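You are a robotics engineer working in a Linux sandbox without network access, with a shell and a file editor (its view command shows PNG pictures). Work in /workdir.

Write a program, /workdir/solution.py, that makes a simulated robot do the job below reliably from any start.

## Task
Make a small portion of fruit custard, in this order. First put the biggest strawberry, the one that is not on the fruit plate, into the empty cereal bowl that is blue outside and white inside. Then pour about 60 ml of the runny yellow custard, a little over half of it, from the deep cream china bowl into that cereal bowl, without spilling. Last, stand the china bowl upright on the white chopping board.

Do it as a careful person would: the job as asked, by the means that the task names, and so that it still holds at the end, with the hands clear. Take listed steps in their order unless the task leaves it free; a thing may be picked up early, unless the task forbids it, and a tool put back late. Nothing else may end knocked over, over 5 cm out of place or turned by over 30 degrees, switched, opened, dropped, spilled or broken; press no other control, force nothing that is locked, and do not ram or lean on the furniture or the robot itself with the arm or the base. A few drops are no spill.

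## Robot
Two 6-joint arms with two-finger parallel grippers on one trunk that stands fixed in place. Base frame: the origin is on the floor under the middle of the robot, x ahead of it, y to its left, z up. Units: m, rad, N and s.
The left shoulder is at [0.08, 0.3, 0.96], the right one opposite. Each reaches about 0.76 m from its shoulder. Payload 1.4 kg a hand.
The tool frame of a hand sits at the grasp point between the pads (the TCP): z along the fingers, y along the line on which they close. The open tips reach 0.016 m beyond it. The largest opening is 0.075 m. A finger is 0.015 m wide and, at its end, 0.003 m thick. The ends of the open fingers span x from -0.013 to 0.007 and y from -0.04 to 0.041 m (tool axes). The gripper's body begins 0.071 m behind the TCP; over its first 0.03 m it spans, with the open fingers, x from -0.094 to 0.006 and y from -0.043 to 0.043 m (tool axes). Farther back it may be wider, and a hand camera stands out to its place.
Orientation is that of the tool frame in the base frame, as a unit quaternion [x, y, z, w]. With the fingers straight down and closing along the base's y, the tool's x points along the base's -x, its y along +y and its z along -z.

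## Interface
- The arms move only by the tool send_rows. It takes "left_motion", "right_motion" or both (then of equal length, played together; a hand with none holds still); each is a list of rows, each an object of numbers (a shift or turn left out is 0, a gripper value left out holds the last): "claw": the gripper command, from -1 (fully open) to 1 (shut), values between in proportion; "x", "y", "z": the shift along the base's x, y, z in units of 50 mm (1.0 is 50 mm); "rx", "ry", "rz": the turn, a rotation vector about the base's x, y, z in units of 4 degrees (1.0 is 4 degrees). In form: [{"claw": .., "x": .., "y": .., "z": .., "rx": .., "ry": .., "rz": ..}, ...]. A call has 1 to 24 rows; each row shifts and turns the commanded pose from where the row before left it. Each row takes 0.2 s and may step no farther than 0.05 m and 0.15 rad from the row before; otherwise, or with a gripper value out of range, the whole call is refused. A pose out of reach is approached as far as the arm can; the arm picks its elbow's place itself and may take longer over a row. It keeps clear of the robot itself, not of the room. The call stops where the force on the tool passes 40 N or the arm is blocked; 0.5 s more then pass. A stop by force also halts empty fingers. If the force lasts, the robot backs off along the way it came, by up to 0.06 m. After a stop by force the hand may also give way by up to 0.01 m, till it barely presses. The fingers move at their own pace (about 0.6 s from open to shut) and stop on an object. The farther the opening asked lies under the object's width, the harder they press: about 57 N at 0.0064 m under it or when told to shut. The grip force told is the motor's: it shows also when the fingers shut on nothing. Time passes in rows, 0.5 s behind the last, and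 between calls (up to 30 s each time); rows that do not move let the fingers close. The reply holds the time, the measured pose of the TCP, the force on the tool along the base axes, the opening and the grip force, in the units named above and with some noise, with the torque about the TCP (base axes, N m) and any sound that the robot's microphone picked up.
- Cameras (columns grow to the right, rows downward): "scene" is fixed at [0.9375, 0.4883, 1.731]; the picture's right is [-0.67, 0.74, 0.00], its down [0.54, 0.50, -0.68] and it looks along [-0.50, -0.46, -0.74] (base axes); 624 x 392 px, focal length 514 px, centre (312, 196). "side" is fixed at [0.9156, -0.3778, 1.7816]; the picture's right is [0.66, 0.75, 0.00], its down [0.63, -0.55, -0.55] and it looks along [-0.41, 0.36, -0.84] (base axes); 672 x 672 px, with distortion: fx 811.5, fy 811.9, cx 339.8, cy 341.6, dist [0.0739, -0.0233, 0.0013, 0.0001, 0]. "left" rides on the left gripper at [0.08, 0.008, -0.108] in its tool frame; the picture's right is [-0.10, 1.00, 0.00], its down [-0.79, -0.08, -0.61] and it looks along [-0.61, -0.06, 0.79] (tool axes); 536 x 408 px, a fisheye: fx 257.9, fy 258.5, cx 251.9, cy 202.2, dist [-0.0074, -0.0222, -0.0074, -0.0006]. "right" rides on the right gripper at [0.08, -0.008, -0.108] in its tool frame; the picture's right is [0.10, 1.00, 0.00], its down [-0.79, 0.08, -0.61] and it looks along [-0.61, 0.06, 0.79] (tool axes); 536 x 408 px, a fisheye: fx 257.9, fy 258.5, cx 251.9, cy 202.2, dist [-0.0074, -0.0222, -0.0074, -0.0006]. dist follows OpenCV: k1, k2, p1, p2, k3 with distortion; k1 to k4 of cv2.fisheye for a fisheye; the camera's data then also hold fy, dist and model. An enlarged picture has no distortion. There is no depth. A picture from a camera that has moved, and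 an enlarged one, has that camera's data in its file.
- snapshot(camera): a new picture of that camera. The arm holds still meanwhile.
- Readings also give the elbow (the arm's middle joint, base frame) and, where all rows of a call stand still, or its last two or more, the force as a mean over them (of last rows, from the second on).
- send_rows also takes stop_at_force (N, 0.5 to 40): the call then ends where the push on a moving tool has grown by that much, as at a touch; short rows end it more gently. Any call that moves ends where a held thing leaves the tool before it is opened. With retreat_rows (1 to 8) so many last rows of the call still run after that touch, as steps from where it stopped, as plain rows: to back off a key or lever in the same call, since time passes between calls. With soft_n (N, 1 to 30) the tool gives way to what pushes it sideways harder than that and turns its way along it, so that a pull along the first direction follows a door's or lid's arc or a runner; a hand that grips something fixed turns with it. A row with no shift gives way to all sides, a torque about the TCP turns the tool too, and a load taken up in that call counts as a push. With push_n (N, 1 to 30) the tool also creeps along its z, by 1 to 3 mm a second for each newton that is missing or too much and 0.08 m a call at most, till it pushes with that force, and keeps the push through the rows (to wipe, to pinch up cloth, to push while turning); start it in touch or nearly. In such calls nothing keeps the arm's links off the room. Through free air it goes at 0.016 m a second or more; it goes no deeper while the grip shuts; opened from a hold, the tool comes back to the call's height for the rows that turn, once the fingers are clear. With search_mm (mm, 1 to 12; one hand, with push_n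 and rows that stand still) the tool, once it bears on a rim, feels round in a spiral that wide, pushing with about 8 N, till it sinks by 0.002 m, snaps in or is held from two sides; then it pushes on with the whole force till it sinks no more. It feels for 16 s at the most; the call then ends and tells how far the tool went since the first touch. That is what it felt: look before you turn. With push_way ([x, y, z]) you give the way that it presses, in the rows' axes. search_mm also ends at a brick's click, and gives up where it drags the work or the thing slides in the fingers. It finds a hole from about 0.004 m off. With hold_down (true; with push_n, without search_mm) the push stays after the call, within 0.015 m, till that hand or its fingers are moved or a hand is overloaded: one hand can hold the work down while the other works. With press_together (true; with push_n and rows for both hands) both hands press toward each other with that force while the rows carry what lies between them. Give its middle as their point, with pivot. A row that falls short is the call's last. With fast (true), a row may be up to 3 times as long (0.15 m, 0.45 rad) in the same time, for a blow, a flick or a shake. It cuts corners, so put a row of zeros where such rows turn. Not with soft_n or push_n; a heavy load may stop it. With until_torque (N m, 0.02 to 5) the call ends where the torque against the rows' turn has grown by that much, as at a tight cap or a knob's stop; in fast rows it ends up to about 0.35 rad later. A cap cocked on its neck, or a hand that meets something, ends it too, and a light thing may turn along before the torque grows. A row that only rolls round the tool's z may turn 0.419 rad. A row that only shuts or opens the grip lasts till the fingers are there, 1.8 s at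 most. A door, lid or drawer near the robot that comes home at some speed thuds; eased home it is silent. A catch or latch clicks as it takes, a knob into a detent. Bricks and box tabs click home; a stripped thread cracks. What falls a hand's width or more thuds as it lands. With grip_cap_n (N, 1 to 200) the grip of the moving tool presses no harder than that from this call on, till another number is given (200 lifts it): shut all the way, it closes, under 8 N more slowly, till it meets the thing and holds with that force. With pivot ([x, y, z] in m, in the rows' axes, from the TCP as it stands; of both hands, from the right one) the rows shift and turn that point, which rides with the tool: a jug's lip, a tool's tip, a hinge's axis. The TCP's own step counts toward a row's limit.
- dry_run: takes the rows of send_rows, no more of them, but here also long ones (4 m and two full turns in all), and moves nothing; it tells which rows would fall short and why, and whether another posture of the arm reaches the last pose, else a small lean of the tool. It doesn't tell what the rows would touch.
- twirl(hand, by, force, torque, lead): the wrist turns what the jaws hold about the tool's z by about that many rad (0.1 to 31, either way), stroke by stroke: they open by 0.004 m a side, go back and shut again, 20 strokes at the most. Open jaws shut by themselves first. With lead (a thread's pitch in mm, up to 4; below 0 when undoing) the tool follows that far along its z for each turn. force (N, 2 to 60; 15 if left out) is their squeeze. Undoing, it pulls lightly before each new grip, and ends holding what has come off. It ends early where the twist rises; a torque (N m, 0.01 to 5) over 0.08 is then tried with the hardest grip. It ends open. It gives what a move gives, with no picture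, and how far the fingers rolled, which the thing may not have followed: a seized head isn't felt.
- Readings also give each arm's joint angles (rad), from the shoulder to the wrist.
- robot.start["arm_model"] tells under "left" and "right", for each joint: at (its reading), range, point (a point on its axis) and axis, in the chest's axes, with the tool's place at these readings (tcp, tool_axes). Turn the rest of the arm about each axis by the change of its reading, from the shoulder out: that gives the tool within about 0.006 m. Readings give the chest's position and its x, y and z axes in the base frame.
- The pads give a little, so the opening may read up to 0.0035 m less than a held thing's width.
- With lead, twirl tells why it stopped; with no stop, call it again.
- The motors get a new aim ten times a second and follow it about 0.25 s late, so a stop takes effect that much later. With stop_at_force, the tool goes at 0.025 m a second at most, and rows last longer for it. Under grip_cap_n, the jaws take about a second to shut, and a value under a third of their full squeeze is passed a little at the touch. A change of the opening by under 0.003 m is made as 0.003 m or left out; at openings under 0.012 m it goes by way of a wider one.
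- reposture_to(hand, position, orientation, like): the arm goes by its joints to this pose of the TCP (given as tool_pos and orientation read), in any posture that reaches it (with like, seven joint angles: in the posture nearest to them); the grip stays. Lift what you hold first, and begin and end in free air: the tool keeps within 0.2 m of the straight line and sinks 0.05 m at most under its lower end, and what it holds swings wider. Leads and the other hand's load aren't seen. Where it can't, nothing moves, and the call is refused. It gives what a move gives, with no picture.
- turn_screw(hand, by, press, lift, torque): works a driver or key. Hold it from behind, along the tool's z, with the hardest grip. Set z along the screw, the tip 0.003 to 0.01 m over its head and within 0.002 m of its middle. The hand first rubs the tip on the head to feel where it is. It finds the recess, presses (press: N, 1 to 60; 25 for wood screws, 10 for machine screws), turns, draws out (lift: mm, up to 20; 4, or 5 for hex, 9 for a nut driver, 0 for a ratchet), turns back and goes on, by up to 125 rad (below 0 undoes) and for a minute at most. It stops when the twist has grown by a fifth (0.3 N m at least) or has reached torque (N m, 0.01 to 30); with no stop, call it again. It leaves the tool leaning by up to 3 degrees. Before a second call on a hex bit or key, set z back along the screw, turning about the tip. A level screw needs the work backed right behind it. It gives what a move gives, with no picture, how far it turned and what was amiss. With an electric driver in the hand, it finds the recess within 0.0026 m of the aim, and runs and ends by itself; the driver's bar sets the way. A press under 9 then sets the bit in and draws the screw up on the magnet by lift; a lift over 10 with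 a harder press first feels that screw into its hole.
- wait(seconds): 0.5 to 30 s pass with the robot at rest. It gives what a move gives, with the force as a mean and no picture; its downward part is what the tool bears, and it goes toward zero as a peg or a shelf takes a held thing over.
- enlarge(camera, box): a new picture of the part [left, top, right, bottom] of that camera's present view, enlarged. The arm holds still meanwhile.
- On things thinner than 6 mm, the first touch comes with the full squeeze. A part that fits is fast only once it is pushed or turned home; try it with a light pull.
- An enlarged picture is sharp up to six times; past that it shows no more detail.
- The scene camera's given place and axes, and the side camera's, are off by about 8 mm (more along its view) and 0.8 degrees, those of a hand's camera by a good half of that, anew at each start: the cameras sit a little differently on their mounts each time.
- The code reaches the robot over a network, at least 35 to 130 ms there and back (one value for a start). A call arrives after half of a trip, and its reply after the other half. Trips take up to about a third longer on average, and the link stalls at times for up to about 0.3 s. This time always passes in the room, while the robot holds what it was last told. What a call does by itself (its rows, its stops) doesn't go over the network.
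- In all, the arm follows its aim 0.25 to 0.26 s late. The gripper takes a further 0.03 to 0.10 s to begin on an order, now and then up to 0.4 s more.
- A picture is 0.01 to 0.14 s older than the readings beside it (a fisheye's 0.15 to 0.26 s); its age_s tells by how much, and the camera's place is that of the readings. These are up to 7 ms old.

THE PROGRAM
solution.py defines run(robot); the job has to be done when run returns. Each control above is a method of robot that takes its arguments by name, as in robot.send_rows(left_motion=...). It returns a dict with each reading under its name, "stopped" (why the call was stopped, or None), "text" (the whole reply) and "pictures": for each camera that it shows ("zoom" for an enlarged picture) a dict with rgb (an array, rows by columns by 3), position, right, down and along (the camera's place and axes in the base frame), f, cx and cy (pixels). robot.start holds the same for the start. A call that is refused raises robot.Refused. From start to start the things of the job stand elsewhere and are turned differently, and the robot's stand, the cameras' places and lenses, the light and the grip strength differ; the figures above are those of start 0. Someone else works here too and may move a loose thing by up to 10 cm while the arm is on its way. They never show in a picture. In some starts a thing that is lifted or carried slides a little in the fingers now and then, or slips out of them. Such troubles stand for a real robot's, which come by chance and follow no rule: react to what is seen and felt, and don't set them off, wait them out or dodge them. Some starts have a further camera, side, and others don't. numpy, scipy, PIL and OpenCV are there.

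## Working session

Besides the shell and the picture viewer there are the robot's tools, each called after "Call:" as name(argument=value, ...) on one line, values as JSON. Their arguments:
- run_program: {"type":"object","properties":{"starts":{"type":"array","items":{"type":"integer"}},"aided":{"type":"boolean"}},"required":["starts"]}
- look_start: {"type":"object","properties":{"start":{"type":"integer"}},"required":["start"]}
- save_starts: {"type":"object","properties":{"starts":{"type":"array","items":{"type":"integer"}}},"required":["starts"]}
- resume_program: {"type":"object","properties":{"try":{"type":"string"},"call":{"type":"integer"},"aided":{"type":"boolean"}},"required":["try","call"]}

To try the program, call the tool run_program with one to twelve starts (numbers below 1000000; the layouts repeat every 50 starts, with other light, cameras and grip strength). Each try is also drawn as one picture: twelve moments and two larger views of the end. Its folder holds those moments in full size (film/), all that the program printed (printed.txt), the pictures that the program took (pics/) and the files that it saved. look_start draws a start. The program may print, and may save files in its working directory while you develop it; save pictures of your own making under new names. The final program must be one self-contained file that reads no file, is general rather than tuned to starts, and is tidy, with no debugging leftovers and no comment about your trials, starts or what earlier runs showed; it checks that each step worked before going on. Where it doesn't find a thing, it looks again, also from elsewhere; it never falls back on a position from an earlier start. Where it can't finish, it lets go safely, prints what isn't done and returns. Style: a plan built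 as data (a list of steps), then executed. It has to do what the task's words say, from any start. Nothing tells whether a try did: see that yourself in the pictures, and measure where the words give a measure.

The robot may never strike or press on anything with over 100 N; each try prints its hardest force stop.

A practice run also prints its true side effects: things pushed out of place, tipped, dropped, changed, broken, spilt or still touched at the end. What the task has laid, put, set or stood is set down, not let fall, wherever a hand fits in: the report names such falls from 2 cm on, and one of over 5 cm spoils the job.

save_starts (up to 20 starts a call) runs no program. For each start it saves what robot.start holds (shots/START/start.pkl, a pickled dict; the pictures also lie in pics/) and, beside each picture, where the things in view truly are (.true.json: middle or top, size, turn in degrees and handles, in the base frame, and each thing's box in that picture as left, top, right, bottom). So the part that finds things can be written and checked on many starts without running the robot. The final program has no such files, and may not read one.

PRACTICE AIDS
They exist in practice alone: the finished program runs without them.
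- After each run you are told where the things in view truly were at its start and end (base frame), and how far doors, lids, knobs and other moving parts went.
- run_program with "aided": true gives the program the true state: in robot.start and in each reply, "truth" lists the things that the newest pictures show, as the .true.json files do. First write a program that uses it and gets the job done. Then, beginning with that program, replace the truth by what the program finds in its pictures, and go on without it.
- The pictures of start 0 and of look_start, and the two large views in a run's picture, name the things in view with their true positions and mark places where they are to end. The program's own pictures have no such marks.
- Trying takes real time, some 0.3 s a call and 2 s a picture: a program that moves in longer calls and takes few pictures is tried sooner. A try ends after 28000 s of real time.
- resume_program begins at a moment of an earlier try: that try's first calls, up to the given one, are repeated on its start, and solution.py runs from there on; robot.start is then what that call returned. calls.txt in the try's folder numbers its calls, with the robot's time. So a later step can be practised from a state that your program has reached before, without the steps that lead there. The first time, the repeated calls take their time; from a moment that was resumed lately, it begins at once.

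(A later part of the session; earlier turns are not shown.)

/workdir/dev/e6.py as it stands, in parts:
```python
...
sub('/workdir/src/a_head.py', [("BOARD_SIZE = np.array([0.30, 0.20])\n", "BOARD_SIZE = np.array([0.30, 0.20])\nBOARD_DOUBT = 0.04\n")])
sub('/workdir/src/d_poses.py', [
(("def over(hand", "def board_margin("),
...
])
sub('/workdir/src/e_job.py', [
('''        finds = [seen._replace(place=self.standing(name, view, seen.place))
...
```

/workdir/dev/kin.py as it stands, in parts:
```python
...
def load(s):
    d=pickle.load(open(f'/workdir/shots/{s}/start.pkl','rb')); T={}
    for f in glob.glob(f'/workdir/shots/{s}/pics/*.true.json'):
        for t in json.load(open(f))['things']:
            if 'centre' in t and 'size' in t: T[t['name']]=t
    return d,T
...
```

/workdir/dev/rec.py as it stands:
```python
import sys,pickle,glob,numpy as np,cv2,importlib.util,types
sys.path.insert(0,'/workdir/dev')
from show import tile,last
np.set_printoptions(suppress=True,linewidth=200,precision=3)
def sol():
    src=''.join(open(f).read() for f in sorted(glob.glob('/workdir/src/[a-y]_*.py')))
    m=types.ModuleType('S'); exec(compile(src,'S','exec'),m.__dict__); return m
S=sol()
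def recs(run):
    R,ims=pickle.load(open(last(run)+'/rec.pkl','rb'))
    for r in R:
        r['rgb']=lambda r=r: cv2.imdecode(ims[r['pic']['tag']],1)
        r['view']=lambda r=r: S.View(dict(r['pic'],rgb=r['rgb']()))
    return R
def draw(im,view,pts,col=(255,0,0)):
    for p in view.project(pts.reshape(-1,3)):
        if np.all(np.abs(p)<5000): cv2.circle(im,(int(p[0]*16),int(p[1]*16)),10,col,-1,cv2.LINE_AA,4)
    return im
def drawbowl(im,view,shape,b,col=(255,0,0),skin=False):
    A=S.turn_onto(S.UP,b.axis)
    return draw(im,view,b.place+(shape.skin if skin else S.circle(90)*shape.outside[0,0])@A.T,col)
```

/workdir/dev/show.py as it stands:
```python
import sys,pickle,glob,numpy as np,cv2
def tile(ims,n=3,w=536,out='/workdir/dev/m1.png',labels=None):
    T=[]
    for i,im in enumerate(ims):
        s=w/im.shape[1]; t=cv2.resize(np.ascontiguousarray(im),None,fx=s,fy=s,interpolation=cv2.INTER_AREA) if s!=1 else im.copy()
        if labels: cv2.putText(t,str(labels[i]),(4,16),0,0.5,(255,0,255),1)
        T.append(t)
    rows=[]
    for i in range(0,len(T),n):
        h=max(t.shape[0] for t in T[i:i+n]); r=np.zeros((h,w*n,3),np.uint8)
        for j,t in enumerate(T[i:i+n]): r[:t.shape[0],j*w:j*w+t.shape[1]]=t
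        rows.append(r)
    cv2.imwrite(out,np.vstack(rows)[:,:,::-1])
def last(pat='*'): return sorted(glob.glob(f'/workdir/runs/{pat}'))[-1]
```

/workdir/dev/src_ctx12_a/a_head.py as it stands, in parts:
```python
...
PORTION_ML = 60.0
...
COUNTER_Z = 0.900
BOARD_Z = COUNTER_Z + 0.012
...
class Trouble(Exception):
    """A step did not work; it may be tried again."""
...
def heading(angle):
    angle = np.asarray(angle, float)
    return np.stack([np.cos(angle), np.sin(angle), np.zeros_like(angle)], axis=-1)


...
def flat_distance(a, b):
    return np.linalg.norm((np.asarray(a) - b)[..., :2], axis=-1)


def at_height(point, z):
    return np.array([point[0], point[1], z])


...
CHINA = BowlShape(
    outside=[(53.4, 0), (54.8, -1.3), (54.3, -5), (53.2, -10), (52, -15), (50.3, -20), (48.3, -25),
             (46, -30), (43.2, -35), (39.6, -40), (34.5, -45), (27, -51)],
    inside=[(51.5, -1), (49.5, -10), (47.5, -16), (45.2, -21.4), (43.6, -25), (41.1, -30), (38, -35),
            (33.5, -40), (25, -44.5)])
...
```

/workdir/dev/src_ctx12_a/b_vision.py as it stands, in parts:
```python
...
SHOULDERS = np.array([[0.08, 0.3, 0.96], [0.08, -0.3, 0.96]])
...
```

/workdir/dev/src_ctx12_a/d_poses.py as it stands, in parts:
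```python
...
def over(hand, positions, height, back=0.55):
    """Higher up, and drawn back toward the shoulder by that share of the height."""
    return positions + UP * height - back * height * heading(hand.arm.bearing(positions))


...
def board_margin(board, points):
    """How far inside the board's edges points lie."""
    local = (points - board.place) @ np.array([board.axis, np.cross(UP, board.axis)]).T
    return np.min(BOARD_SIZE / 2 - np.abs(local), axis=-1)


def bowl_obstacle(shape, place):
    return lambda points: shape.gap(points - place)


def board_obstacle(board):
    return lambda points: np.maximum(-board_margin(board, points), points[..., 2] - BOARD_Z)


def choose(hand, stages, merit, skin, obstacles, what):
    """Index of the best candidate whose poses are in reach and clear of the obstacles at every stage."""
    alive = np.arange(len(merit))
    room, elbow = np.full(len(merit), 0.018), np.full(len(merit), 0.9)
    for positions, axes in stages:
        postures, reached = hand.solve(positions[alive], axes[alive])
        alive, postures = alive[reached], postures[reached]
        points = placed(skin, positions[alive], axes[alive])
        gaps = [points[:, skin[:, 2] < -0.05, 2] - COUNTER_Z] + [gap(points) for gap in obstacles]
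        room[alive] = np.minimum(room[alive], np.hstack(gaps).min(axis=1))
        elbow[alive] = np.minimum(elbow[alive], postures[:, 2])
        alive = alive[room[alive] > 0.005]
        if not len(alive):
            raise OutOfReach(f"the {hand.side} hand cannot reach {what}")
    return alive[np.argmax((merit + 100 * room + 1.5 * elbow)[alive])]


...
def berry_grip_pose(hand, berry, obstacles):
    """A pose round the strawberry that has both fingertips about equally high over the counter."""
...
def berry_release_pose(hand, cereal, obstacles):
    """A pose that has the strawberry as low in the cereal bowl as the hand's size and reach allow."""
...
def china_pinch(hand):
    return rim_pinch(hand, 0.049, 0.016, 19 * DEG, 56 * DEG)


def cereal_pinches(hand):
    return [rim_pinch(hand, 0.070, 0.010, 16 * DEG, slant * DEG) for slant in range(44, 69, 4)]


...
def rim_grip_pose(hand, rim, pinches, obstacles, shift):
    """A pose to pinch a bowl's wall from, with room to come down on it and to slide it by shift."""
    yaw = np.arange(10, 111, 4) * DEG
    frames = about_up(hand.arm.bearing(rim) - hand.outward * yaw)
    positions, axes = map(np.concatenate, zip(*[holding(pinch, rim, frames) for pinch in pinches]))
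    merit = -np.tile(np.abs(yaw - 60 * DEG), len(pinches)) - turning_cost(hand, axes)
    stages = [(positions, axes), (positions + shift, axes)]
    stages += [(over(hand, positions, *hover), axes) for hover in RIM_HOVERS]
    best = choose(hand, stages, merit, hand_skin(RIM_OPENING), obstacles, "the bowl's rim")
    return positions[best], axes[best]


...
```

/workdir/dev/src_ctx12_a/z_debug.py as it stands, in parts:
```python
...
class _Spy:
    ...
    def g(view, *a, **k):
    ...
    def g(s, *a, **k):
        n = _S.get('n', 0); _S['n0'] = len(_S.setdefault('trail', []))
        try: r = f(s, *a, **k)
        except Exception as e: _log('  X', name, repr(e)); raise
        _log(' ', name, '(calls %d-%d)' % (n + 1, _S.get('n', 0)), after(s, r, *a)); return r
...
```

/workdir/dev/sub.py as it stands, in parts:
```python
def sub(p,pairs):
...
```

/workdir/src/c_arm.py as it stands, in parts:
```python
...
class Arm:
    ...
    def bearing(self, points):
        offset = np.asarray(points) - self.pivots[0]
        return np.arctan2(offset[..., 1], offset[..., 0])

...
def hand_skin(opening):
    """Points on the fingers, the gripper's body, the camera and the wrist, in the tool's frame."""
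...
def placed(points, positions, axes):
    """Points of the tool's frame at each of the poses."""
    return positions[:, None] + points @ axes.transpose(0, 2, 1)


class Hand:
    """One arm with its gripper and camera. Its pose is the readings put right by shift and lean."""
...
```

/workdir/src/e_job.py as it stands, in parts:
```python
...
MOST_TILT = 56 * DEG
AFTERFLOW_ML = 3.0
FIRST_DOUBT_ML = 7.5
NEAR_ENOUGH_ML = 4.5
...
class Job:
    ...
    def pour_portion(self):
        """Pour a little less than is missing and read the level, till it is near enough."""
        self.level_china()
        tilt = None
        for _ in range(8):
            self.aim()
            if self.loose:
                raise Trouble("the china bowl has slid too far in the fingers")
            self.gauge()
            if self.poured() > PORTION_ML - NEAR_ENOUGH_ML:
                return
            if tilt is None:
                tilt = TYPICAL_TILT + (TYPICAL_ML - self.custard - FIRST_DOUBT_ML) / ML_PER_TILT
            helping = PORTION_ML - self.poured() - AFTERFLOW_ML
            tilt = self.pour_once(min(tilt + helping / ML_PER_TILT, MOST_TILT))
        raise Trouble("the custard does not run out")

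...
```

```bash
cd /workdir && tail -8 dev/kin.py; cat > dev/t91.py <<'E'
from rec import *
from kin import load
from multiprocessing import Pool
class R:
    def __init__(s,d): s.start=d
B=S.bowl_obstacle
def gap(shape,place,skin,p,A,hand=None): return 1000*B(shape,place)(S.placed(skin,p[None],A[None])).min()
def one(n):
    try: d,T=load(n)
    except Exception as e: return ''
    h=S.Hand(R(d),'right',dict(d)); g=lambda k:np.array(T[k]['centre'] if isinstance(T[k],dict) else T[k][0])
    cer=S.at_height(g('cereal bowl'),S.CEREAL_Z); chi=S.at_height(g('deep china bowl'),S.CHINA_Z); ber=S.at_height(g('big strawberry'),S.BERRY_Z)
    o='%2d '%n; dist=S.flat_distance(cer,S.SHOULDERS[1])
    if dist>S.EASY_REACH:
        sh=-0.035*S.heading(h.arm.bearing(cer))
        p,A=S.rim_grip_pose(h,cer,S.cereal_pinches(h),[B(S.CHINA,chi),B(S.BERRY_LUMP,ber)],sh); sk=S.hand_skin(S.RIM_OPENING)
        o+='draw china %3.0f %3.0f | '%(gap(S.CHINA,chi,sk,p,A),gap(S.CHINA,chi,sk,p+sh,A)); cer=cer+sh
    else: o+=' '*21
    p,A=S.berry_grip_pose(h,ber,[B(S.CEREAL,cer),B(S.CHINA,chi)]); sk=S.hand_skin(0.075)
    o+='grip china %3.0f cer %3.0f | '%(gap(S.CHINA,chi,sk,p,A),gap(S.CEREAL,cer,sk,p,A))
    p,A=S.berry_release_pose(h,cer,[B(S.CEREAL,cer),B(S.CHINA,chi)]); sk=S.hand_skin(S.BERRY_OPENING)
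    o+='release china %3.0f cer %3.0f z %.0f roll %3.0f| '%(gap(S.CHINA,chi,sk,p,A),gap(S.CEREAL,cer,sk,p,A),1000*p[2],np.arcsin(A[2,1])/S.DEG)
    p,A=S.rim_grip_pose(h,chi,[S.china_pinch(h)],[B(S.CEREAL,cer)],np.zeros(3)); sk=S.hand_skin(S.RIM_OPENING)
    o+='pinch cer %3.0f'%(gap(S.CEREAL,cer,sk,p,A))
    return o
if __name__=='__main__':
    for o in Pool(2).map(one,range(40)): print(o)
E
cd dev && python3 t91.py
```

```text
        return q,np.linalg.norm(e)
def load(s):
    d=pickle.load(open(f'/workdir/shots/{s}/start.pkl','rb')); T={}
    for f in glob.glob(f'/workdir/shots/{s}/pics/*.true.json'):
        for t in json.load(open(f))['things']:
            if 'centre' in t and 'size' in t: T[t['name']]=t
    return d,T
STARTS=sorted(int(x) for x in os.listdir('/workdir/shots'))
 0                      grip china  56 cer  44 | release china  64 cer  18 z 942 roll   0| pinch cer  44
 1                      grip china  64 cer  34 | release china  64 cer  18 z 938 roll   0| pinch cer  44
 2 draw china  45  41 | grip china  64 cer  22 | release china  58 cer  11 z 942 roll   0| pinch cer  44
 3                      grip china  64 cer  44 | release china  64 cer  18 z 942 roll   0| pinch cer  44
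 4                      grip china  64 cer  44 | release china  64 cer  16 z 933 roll   0| pinch cer  44
 5                      grip china  64 cer  31 | release china  64 cer  15 z 933 roll   0| pinch cer  44
 6                      grip china  64 cer  44 | release china  64 cer  10 z 932 roll   0| pinch cer  44
 7                      grip china  50 cer  44 | release china  64 cer  18 z 938 roll   0| pinch cer  44
 8                      grip china  64 cer  44 | release china  64 cer  18 z 938 roll   0| pinch cer  44
 9                      grip china  64 cer  44 | release china  64 cer   8 z 937 roll   0| pinch cer  44
10                      grip china  32 cer  44 | release china  52 cer  15 z 938 roll   0| pinch cer  44
11 draw china  59  43 | grip china  64 cer  44 | release china  64 cer   6 z 956 roll   0| pinch cer  44
12                      grip china  64 cer  44 | release china  64 cer  15 z 933 roll   0| pinch cer  44
13                      grip china  64 cer  31 | release china  64 cer  10 z 932 roll   0| pinch cer  44
14                      grip china  64 cer  19 | release china  64 cer  18 z 938 roll   0| pinch cer  44
15 draw china  64  64 | grip china  64 cer  44 | release china  64 cer  11 z 942 roll   0| pinch cer  44
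16                      grip china  64 cer  44 | release china  64 cer  18 z 942 roll   0| pinch cer  44
17                      grip china  64 cer  44 | release china  64 cer  18 z 938 roll   0| pinch cer  44
18                      grip china  64 cer  19 | release china  64 cer  18 z 942 roll   0| pinch cer  44
19                      grip china  64 cer  44 | release china  64 cer  10 z 932 roll   0| pinch cer  44
20                      grip china  64 cer  20 | release china  64 cer  18 z 942 roll   0| pinch cer  44
21                      grip china  64 cer  44 | release china  64 cer  18 z 938 roll   0| pinch cer  44
22                      grip china  37 cer  41 | release china  64 cer  15 z 933 roll   0| pinch cer  44
23                      grip china  64 cer  44 | release china  64 cer  10 z 932 roll   0| pinch cer  44
24                      grip china  14 cer  27 | release china  64 cer  15 z 933 roll   0| pinch cer  44
25 draw china  62  45 | grip china  23 cer  35 | release china  64 cer   8 z 937 roll   0| pinch cer  44
26 draw china  42  30 | grip china  36 cer  24 | release china  40 cer  11 z 942 roll   0| pinch cer  44
27                      grip china  64 cer  42 | release china  62 cer  15 z 933 roll   0| pinch cer  44
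28                      grip china  62 cer  44 | release china  64 cer  15 z 938 roll   0| pinch cer  44
29                      grip china  12 cer  14 | release china  43 cer  16 z 933 roll   0| pinch cer  44
30                      grip china  64 cer  23 | release china  64 cer  16 z 933 roll   0| pinch cer  44
31                      grip china  64 cer  21 | release china  64 cer  16 z 933 roll   0| pinch cer  44

33                      grip china  64 cer  33 | release china  48 cer  18 z 938 roll   0| pinch cer  44
34                      grip china  64 cer   6 | release china  51 cer  16 z 933 roll   0| pinch cer  44
35                      grip china  64 cer  44 | release china  64 cer  15 z 938 roll   0| pinch cer  44
36                      grip china  64 cer  22 | release china  40 cer  15 z 933 roll   0| pinch cer  44
37                      grip china  64 cer  31 | release china  64 cer  18 z 938 roll   0| pinch cer  44
38                      grip china  64 cer  44 | release china  64 cer  15 z 933 roll   0| pinch cer  44
39 draw china  64  64 | grip china  22 cer  44 | release china  64 cer   7 z 949 roll   0| pinch cer  44
```

```bash
cd /workdir && python3 - <<'E'
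import sys; sys.path.insert(0,'dev')
from sub import sub
sub('src/d_poses.py',[
('''def bowl_obstacle(shape, place):
    return lambda points: shape.gap(points - place)


def board_obstacle(board):
    return lambda points: np.maximum(-board_margin(board, points), points[..., 2] - BOARD_Z)
''','''# A thing to keep clear of. gap gives how far points are from it; what spills at a knock gets a wide berth.
Obstacle = namedtuple("Obstacle", "gap spills")


def bowl_obstacle(shape, place):
    return Obstacle(lambda points: shape.gap(points - place), spills=shape is CHINA)


def board_obstacle(board):
    return Obstacle(lambda points: np.maximum(-board_margin(board, points), points[..., 2] - BOARD_Z), spills=False)
'''),
('''    room, elbow = np.full(len(merit), 0.018), np.full(len(merit), 0.9)
''','''    room, berth, elbow = (np.full(len(merit), ample) for ample in (0.018, 0.038, 0.9))
'''),
('''        gaps = [points[:, skin[:, 2] < -0.05, 2] - COUNTER_Z] + [gap(points) for gap in obstacles]
        room[alive] = np.minimum(room[alive], np.hstack(gaps).min(axis=1))
''','''        room[alive] = np.minimum(room[alive], points[:, skin[:, 2] < -0.05, 2].min(axis=1) - COUNTER_Z)
        for obstacle in obstacles:
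            gaps = obstacle.gap(points).min(axis=1)
            room[alive] = np.minimum(room[alive], gaps)
            if obstacle.spills:
                berth[alive] = np.minimum(berth[alive], gaps)
'''),
('(merit + 100 * room + 1.5 * elbow)','(merit + 100 * room + 80 * berth + 1.5 * elbow)')])
sub('src/e_job.py',[
('''            if tilt is None:
                tilt = TYPICAL''','''            if self.filling < PORTION_ML + DREGS_ML:
                raise Trouble("the china bowl holds too little custard")
            if tilt is None:
                tilt = TYPICAL'''),
('AFTERFLOW_ML = 3.0\n','DREGS_ML = 10.0\nAFTERFLOW_ML = 3.0\n')])
sub('dev/t91.py',[('1000*B(shape,place)(S.placed','1000*B(shape,place).gap(S.placed')])
E
cd dev && python3 t91.py | awk '$1==2||$1==10||$1==11||$1==22||$1==24||$1==25||$1==26||$1==29||$1==34||$1==36||$1==39'
cat > t92.py <<'E'
from t91 import *
import sys
def one(a):
    n,seed=a; d,T=load(n); rng=np.random.default_rng(seed)
    h=S.Hand(R(d),'right',dict(d)); g=lambda k:np.array(T[k]['centre'])
    cer=S.at_height(g('cereal bowl'),S.CEREAL_Z); chi=S.at_height(g('deep china bowl'),S.CHINA_Z); ber=S.at_height(g('big strawberry'),S.BERRY_Z)
    for _ in range(500):
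        c,k=cer.copy(),chi.copy(); v=S.heading(rng.uniform(0,6.28))*rng.uniform(.05,.1)
        if seed%2: c+=v
        else: k+=v
        if 0.14<S.flat_distance(c,k)<0.19 and S.flat_distance(c,ber)>0.11 and S.flat_distance(k,ber)>0.09 and S.flat_distance(c,S.SHOULDERS[1])<0.67: break
    else: return None
    o='%2d d %3.0f ang %4.0f '%(n,1000*S.flat_distance(c,k),(np.arctan2(*(k-c)[1::-1])-h.arm.bearing(c))/S.DEG%360); obs=[B(S.CEREAL,c),B(S.CHINA,k)]
    try:
        p,A=S.berry_grip_pose(h,ber,obs); sk=S.hand_skin(0.075); o+='grip china %3.0f cer %3.0f | '%(gap(S.CHINA,k,sk,p,A),gap(S.CEREAL,c,sk,p,A))
    except S.Trouble: o+='grip NONE              | '
    try:
        p,A=S.berry_release_pose(h,c,obs); sk=S.hand_skin(S.BERRY_OPENING); o+='release china %3.0f cer %3.0f z %.0f roll %3.0f| '%(gap(S.CHINA,k,sk,p,A),gap(S.CEREAL,c,sk,p,A),1000*p[2],np.arcsin(A[2,1])/S.DEG)
    except S.Trouble: o+='release NONE | '
    try:
        p,A=S.rim_grip_pose(h,k,[S.china_pinch(h)],[B(S.CEREAL,c)],np.zeros(3)); o+='pinch ok'
    except S.Trouble: o+='pinch NONE'
    return o
if __name__=='__main__':
    for o in Pool(2).map(one,[(n,s+n*10) for n in range(40) if n!=32 for s in (0,1)]):
        if o: print(o)
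E
python3 t92.py
```

```text
 2 draw china  45  41 | grip china  64 cer  22 | release china  58 cer  11 z 942 roll   0| pinch cer  44
10                      grip china  39 cer  33 | release china  52 cer  15 z 938 roll   0| pinch cer  44
11 draw china  59  43 | grip china  64 cer  44 | release china  64 cer   6 z 956 roll   0| pinch cer  44
22                      grip china  37 cer  41 | release china  64 cer  15 z 933 roll   0| pinch cer  44
24                      grip china  37 cer  28 | release china  64 cer  15 z 933 roll   0| pinch cer  44
25 draw china  62  45 | grip china  31 cer  33 | release china  64 cer   8 z 937 roll   0| pinch cer  44
26 draw china  46  39 | grip china  36 cer  24 | release china  40 cer  11 z 942 roll   0| pinch cer  44
29                      grip china  39 cer   8 | release china  43 cer  16 z 933 roll   0| pinch cer  44
34                      grip china  64 cer   6 | release china  51 cer  16 z 933 roll   0| pinch cer  44
36                      grip china  64 cer  22 | release china  40 cer  15 z 933 roll   0| pinch cer  44
39 draw china  64  64 | grip china  41 cer  44 | release china  64 cer   7 z 949 roll   0| pinch cer  44
 0 d 189 ang  224 grip china  32 cer  41 | release china  55 cer  18 z 942 roll   0| pinch ok
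 0 d 182 ang  234 grip china  56 cer  22 | release china  64 cer  18 z 938 roll   0| pinch ok
 1 d 162 ang  256 grip china  64 cer  34 | release china  60 cer  18 z 938 roll   0| pinch ok
 1 d 178 ang  254 grip china  64 cer  37 | release china  64 cer  16 z 933 roll   0| pinch ok
 2 d 160 ang  220 grip china  64 cer  15 | release china  39 cer  10 z 933 roll  11| pinch ok
 3 d 190 ang  237 grip china  64 cer  44 | release china  64 cer  18 z 942 roll   0| pinch ok
 3 d 189 ang  240 grip china  64 cer  44 | release china  64 cer  16 z 933 roll   0| pinch ok
 4 d 161 ang  234 grip china  64 cer  44 | release china  53 cer  16 z 933 roll   0| pinch ok
 4 d 190 ang  214 grip china  64 cer  44 | release china  36 cer  18 z 938 roll   0| pinch ok
 5 d 186 ang  239 grip china  47 cer  31 | release china  64 cer  15 z 933 roll   0| pinch ok
 5 d 188 ang  247 grip china  64 cer  21 | release china  64 cer  16 z 933 roll   0| pinch ok
 6 d 184 ang  251 grip china  64 cer  44 | release china  64 cer  10 z 932 roll   0| pinch ok
 6 d 147 ang  236 grip china  64 cer  44 | release china  45 cer  18 z 938 roll   0| pinch ok
 7 d 170 ang  228 grip china  39 cer  33 | release china  51 cer  18 z 938 roll   0| pinch ok
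 7 d 146 ang  224 grip china  50 cer  26 | release china  39 cer  13 z 933 roll   0| pinch ok
 8 d 177 ang  255 grip china  64 cer  44 | release china  64 cer  18 z 938 roll   0| pinch ok
 8 d 152 ang  229 grip china  64 cer  44 | release china  44 cer  18 z 938 roll   0| pinch ok
10 d 177 ang  245 grip china  64 cer  44 | release china  64 cer  15 z 938 roll   0| pinch ok
10 d 153 ang  206 grip china  39 cer  44 | release china  38 cer   9 z 938 roll  21| pinch ok
11 d 167 ang  222 grip china  64 cer  44 | release china  38 cer   8 z 937 roll   0| pinch ok
13 d 144 ang  230 grip china  64 cer  31 | release china  38 cer  15 z 942 roll   0| pinch ok
13 d 165 ang  242 grip china  64 cer  20 | release china  60 cer  18 z 938 roll   0| pinch ok
14 d 178 ang  245 grip china  64 cer  19 | release china  64 cer  18 z 938 roll   0| pinch ok
14 d 173 ang  241 grip china  64 cer  44 | release china  64 cer  16 z 933 roll   0| pinch ok
16 d 190 ang  208 grip china  64 cer  44 | release china  39 cer  10 z 933 roll  11| pinch ok
16 d 190 ang  219 grip china  64 cer  34 | release china  49 cer  16 z 933 roll   0| pinch ok
17 d 179 ang  249 grip china  52 cer  44 | release china  64 cer  18 z 938 roll   0| pinch ok
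17 d 176 ang  255 grip china  64 cer  21 | release china  64 cer  16 z 933 roll   0| pinch ok
18 d 178 ang  230 grip china  64 cer  19 | release china  58 cer  18 z 942 roll   0| pinch ok
18 d 186 ang  240 grip china  64 cer  44 | release china  64 cer  16 z 933 roll   0| pinch ok
20 d 162 ang  240 grip china  64 cer  20 | release china  57 cer  18 z 942 roll   0| pinch ok
20 d 152 ang  239 grip china  64 cer  39 | release china  47 cer  16 z 933 roll   0| pinch ok
21 d 165 ang  213 grip china  34 cer  44 | release china  39 cer  18 z 943 roll  10| pinch ok
21 d 179 ang  240 grip china  64 cer  20 | release china  64 cer  16 z 933 roll   0| pinch ok
22 d 188 ang  243 grip china  62 cer  41 | release china  64 cer  15 z 933 roll   0| pinch ok
22 d 177 ang  210 grip china  37 cer  44 | release china  39 cer  18 z 943 roll  10| pinch ok
24 d 156 ang  241 grip china  39 cer  20 | release china  49 cer  15 z 933 roll   0| pinch ok
24 d 172 ang  209 grip china  37 cer  44 | release china  39 cer  18 z 943 roll  10| pinch ok
26 d 172 ang  195 grip china  36 cer  43 | release china  39 cer   6 z 963 roll  37| pinch ok
27 d 183 ang  199 grip china  64 cer  42 | release china  39 cer  18 z 943 roll  18| pinch ok
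27 d 142 ang  243 grip china  64 cer  27 | release china  38 cer  16 z 933 roll   0| pinch ok
29 d 148 ang  218 grip china  30 cer  19 | release china  39 cer  18 z 938 roll   8| pinch ok
29 d 159 ang  209 grip china  27 cer  18 | release china  37 cer  20 z 943 roll   8| pinch ok
31 d 182 ang  217 grip china  35 cer  21 | release china  38 cer  16 z 933 roll   0| pinch ok
31 d 187 ang  227 grip china  64 cer  20 | release china  61 cer  16 z 933 roll   0| pinch ok
33 d 177 ang  248 grip china  64 cer  33 | release china  64 cer  18 z 938 roll   0| pinch ok
33 d 177 ang  203 grip china  64 cer  44 | release china  39 cer   6 z 933 roll  21| pinch ok
34 d 179 ang  272 grip china  64 cer   6 | release china  64 cer  16 z 933 roll   0| pinch ok
34 d 186 ang  271 grip china  64 cer  18 | release china  64 cer  16 z 933 roll   0| pinch ok
35 d 188 ang  208 grip china  43 cer  44 | release china  39 cer  10 z 933 roll  11| pinch ok
35 d 186 ang  210 grip china  64 cer  19 | release china  43 cer  18 z 938 roll   8| pinch ok
36 d 142 ang  223 grip china  54 cer  22 | release china  39 cer  18 z 943 roll   0| pinch ok
36 d 159 ang  198 grip china  64 cer  36 | release china  38 cer  18 z 943 roll  18| pinch ok
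37 d 178 ang  217 grip china  64 cer  31 | release china  32 cer  18 z 938 roll   0| pinch ok
37 d 164 ang  208 grip china  64 cer  44 | release china  36 cer  18 z 938 roll   8| pinch ok
38 d 159 ang  216 grip china  64 cer  44 | release china  39 cer  15 z 938 roll   9| pinch ok
38 d 164 ang  204 grip china  64 cer  44 | release china  39 cer  12 z 938 roll  20| pinch ok
```

```bash
cd /workdir && python3 - <<'E'
import sys; sys.path.insert(0,'dev')
from sub import sub
sub('src/d_poses.py',[
('''    return alive[np.argmax((merit + 100 * room + 80 * berth + 1.5 * elbow)[alive])]
''','''    safety = 100 * room + np.interp(berth, [0, 0.026, 0.038], [0, 2.6, 3.0]) + 1.5 * elbow
    return alive[np.argmax((merit + safety)[alive])]
''')])
E
cd dev && python3 t91.py | awk '$1==2||$1==10||$1==22||$1==24||$1==25||$1==26||$1==29||$1==39'; python3 t92.py | awk '{for(i=1;i<=NF;i++) if($i=="china" && $(i+1)<38){print; break}}'; cd .. && sh dev/build.sh dev
```

```text
 2 draw china  45  41 | grip china  64 cer  22 | release china  58 cer  11 z 942 roll   0| pinch cer  44
10                      grip china  32 cer  44 | release china  52 cer  15 z 938 roll   0| pinch cer  44
22                      grip china  37 cer  41 | release china  64 cer  15 z 933 roll   0| pinch cer  44
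24                      grip china  33 cer  25 | release china  64 cer  15 z 933 roll   0| pinch cer  44
25 draw china  62  45 | grip china  26 cer  34 | release china  64 cer   8 z 937 roll   0| pinch cer  44
26 draw china  46  39 | grip china  36 cer  24 | release china  40 cer  11 z 942 roll   0| pinch cer  44
29                      grip china  27 cer  19 | release china  43 cer  16 z 933 roll   0| pinch cer  44
39 draw china  64  64 | grip china  29 cer  44 | release china  64 cer   7 z 949 roll   0| pinch cer  44
 0 d 189 ang  224 grip china  32 cer  41 | release china  55 cer  18 z 942 roll   0| pinch ok
 2 d 160 ang  220 grip china  64 cer  15 | release china  29 cer  18 z 942 roll   0| pinch ok
 4 d 190 ang  214 grip china  64 cer  44 | release china  36 cer  18 z 938 roll   0| pinch ok
 7 d 170 ang  228 grip china  36 cer  26 | release china  51 cer  18 z 938 roll   0| pinch ok
 7 d 146 ang  224 grip china  50 cer  26 | release china  35 cer  17 z 938 roll   0| pinch ok
10 d 153 ang  206 grip china  32 cer  44 | release china  38 cer   9 z 938 roll  21| pinch ok
21 d 165 ang  213 grip china  28 cer  41 | release china  39 cer  18 z 943 roll  10| pinch ok
22 d 177 ang  210 grip china  37 cer  44 | release china  39 cer  18 z 943 roll  10| pinch ok
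24 d 156 ang  241 grip china  36 cer  23 | release china  49 cer  15 z 933 roll   0| pinch ok
24 d 172 ang  209 grip china  33 cer  40 | release china  39 cer  18 z 943 roll  10| pinch ok
26 d 172 ang  195 grip china  36 cer  43 | release china  24 cer   6 z 956 roll  25| pinch ok
29 d 148 ang  218 grip china  30 cer  19 | release china  39 cer  18 z 938 roll   8| pinch ok
29 d 159 ang  209 grip china  27 cer  18 | release china  34 cer  18 z 938 roll   8| pinch ok
31 d 182 ang  217 grip china  35 cer  21 | release china  38 cer  16 z 933 roll   0| pinch ok
36 d 142 ang  223 grip china  54 cer  22 | release china  35 cer  13 z 933 roll   0| pinch ok
37 d 178 ang  217 grip china  64 cer  31 | release china  32 cer  18 z 938 roll   0| pinch ok
37 d 164 ang  208 grip china  64 cer  44 | release china  36 cer  18 z 938 roll   8| pinch ok
38 d 159 ang  216 grip china  64 cer  44 | release china  32 cer  18 z 943 roll   0| pinch ok
1726 solution.py
```

```bash
cd /workdir && python3 - <<'E'
import sys; sys.path.insert(0,'dev')
from sub import sub
sub('src/d_poses.py',[
('''    stages = [(positions, axes), (positions + shift, axes)]
''','''    stages = [(positions, axes), (positions + shift, axes), (over(hand, positions + shift, 0.03), axes)]
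''')])
E
cd dev && python3 t91.py | grep draw; python3 t92.py | grep -c NONE; cd .. && sh dev/build.sh dev
```

```text
 2 draw china  45  41 | grip china  64 cer  22 | release china  58 cer  11 z 942 roll   0| pinch cer  44
11 draw china  59  43 | grip china  64 cer  44 | release china  64 cer   6 z 956 roll   0| pinch cer  44
15 draw china  64  64 | grip china  64 cer  44 | release china  64 cer  11 z 942 roll   0| pinch cer  44
25 draw china  62  45 | grip china  26 cer  34 | release china  64 cer   8 z 937 roll   0| pinch cer  44
26 draw china  46  39 | grip china  36 cer  24 | release china  40 cer  11 z 942 roll   0| pinch cer  44
39 draw china  64  64 | grip china  29 cer  44 | release china  64 cer   7 z 949 roll   0| pinch cer  44
0
1726 solution.py
```

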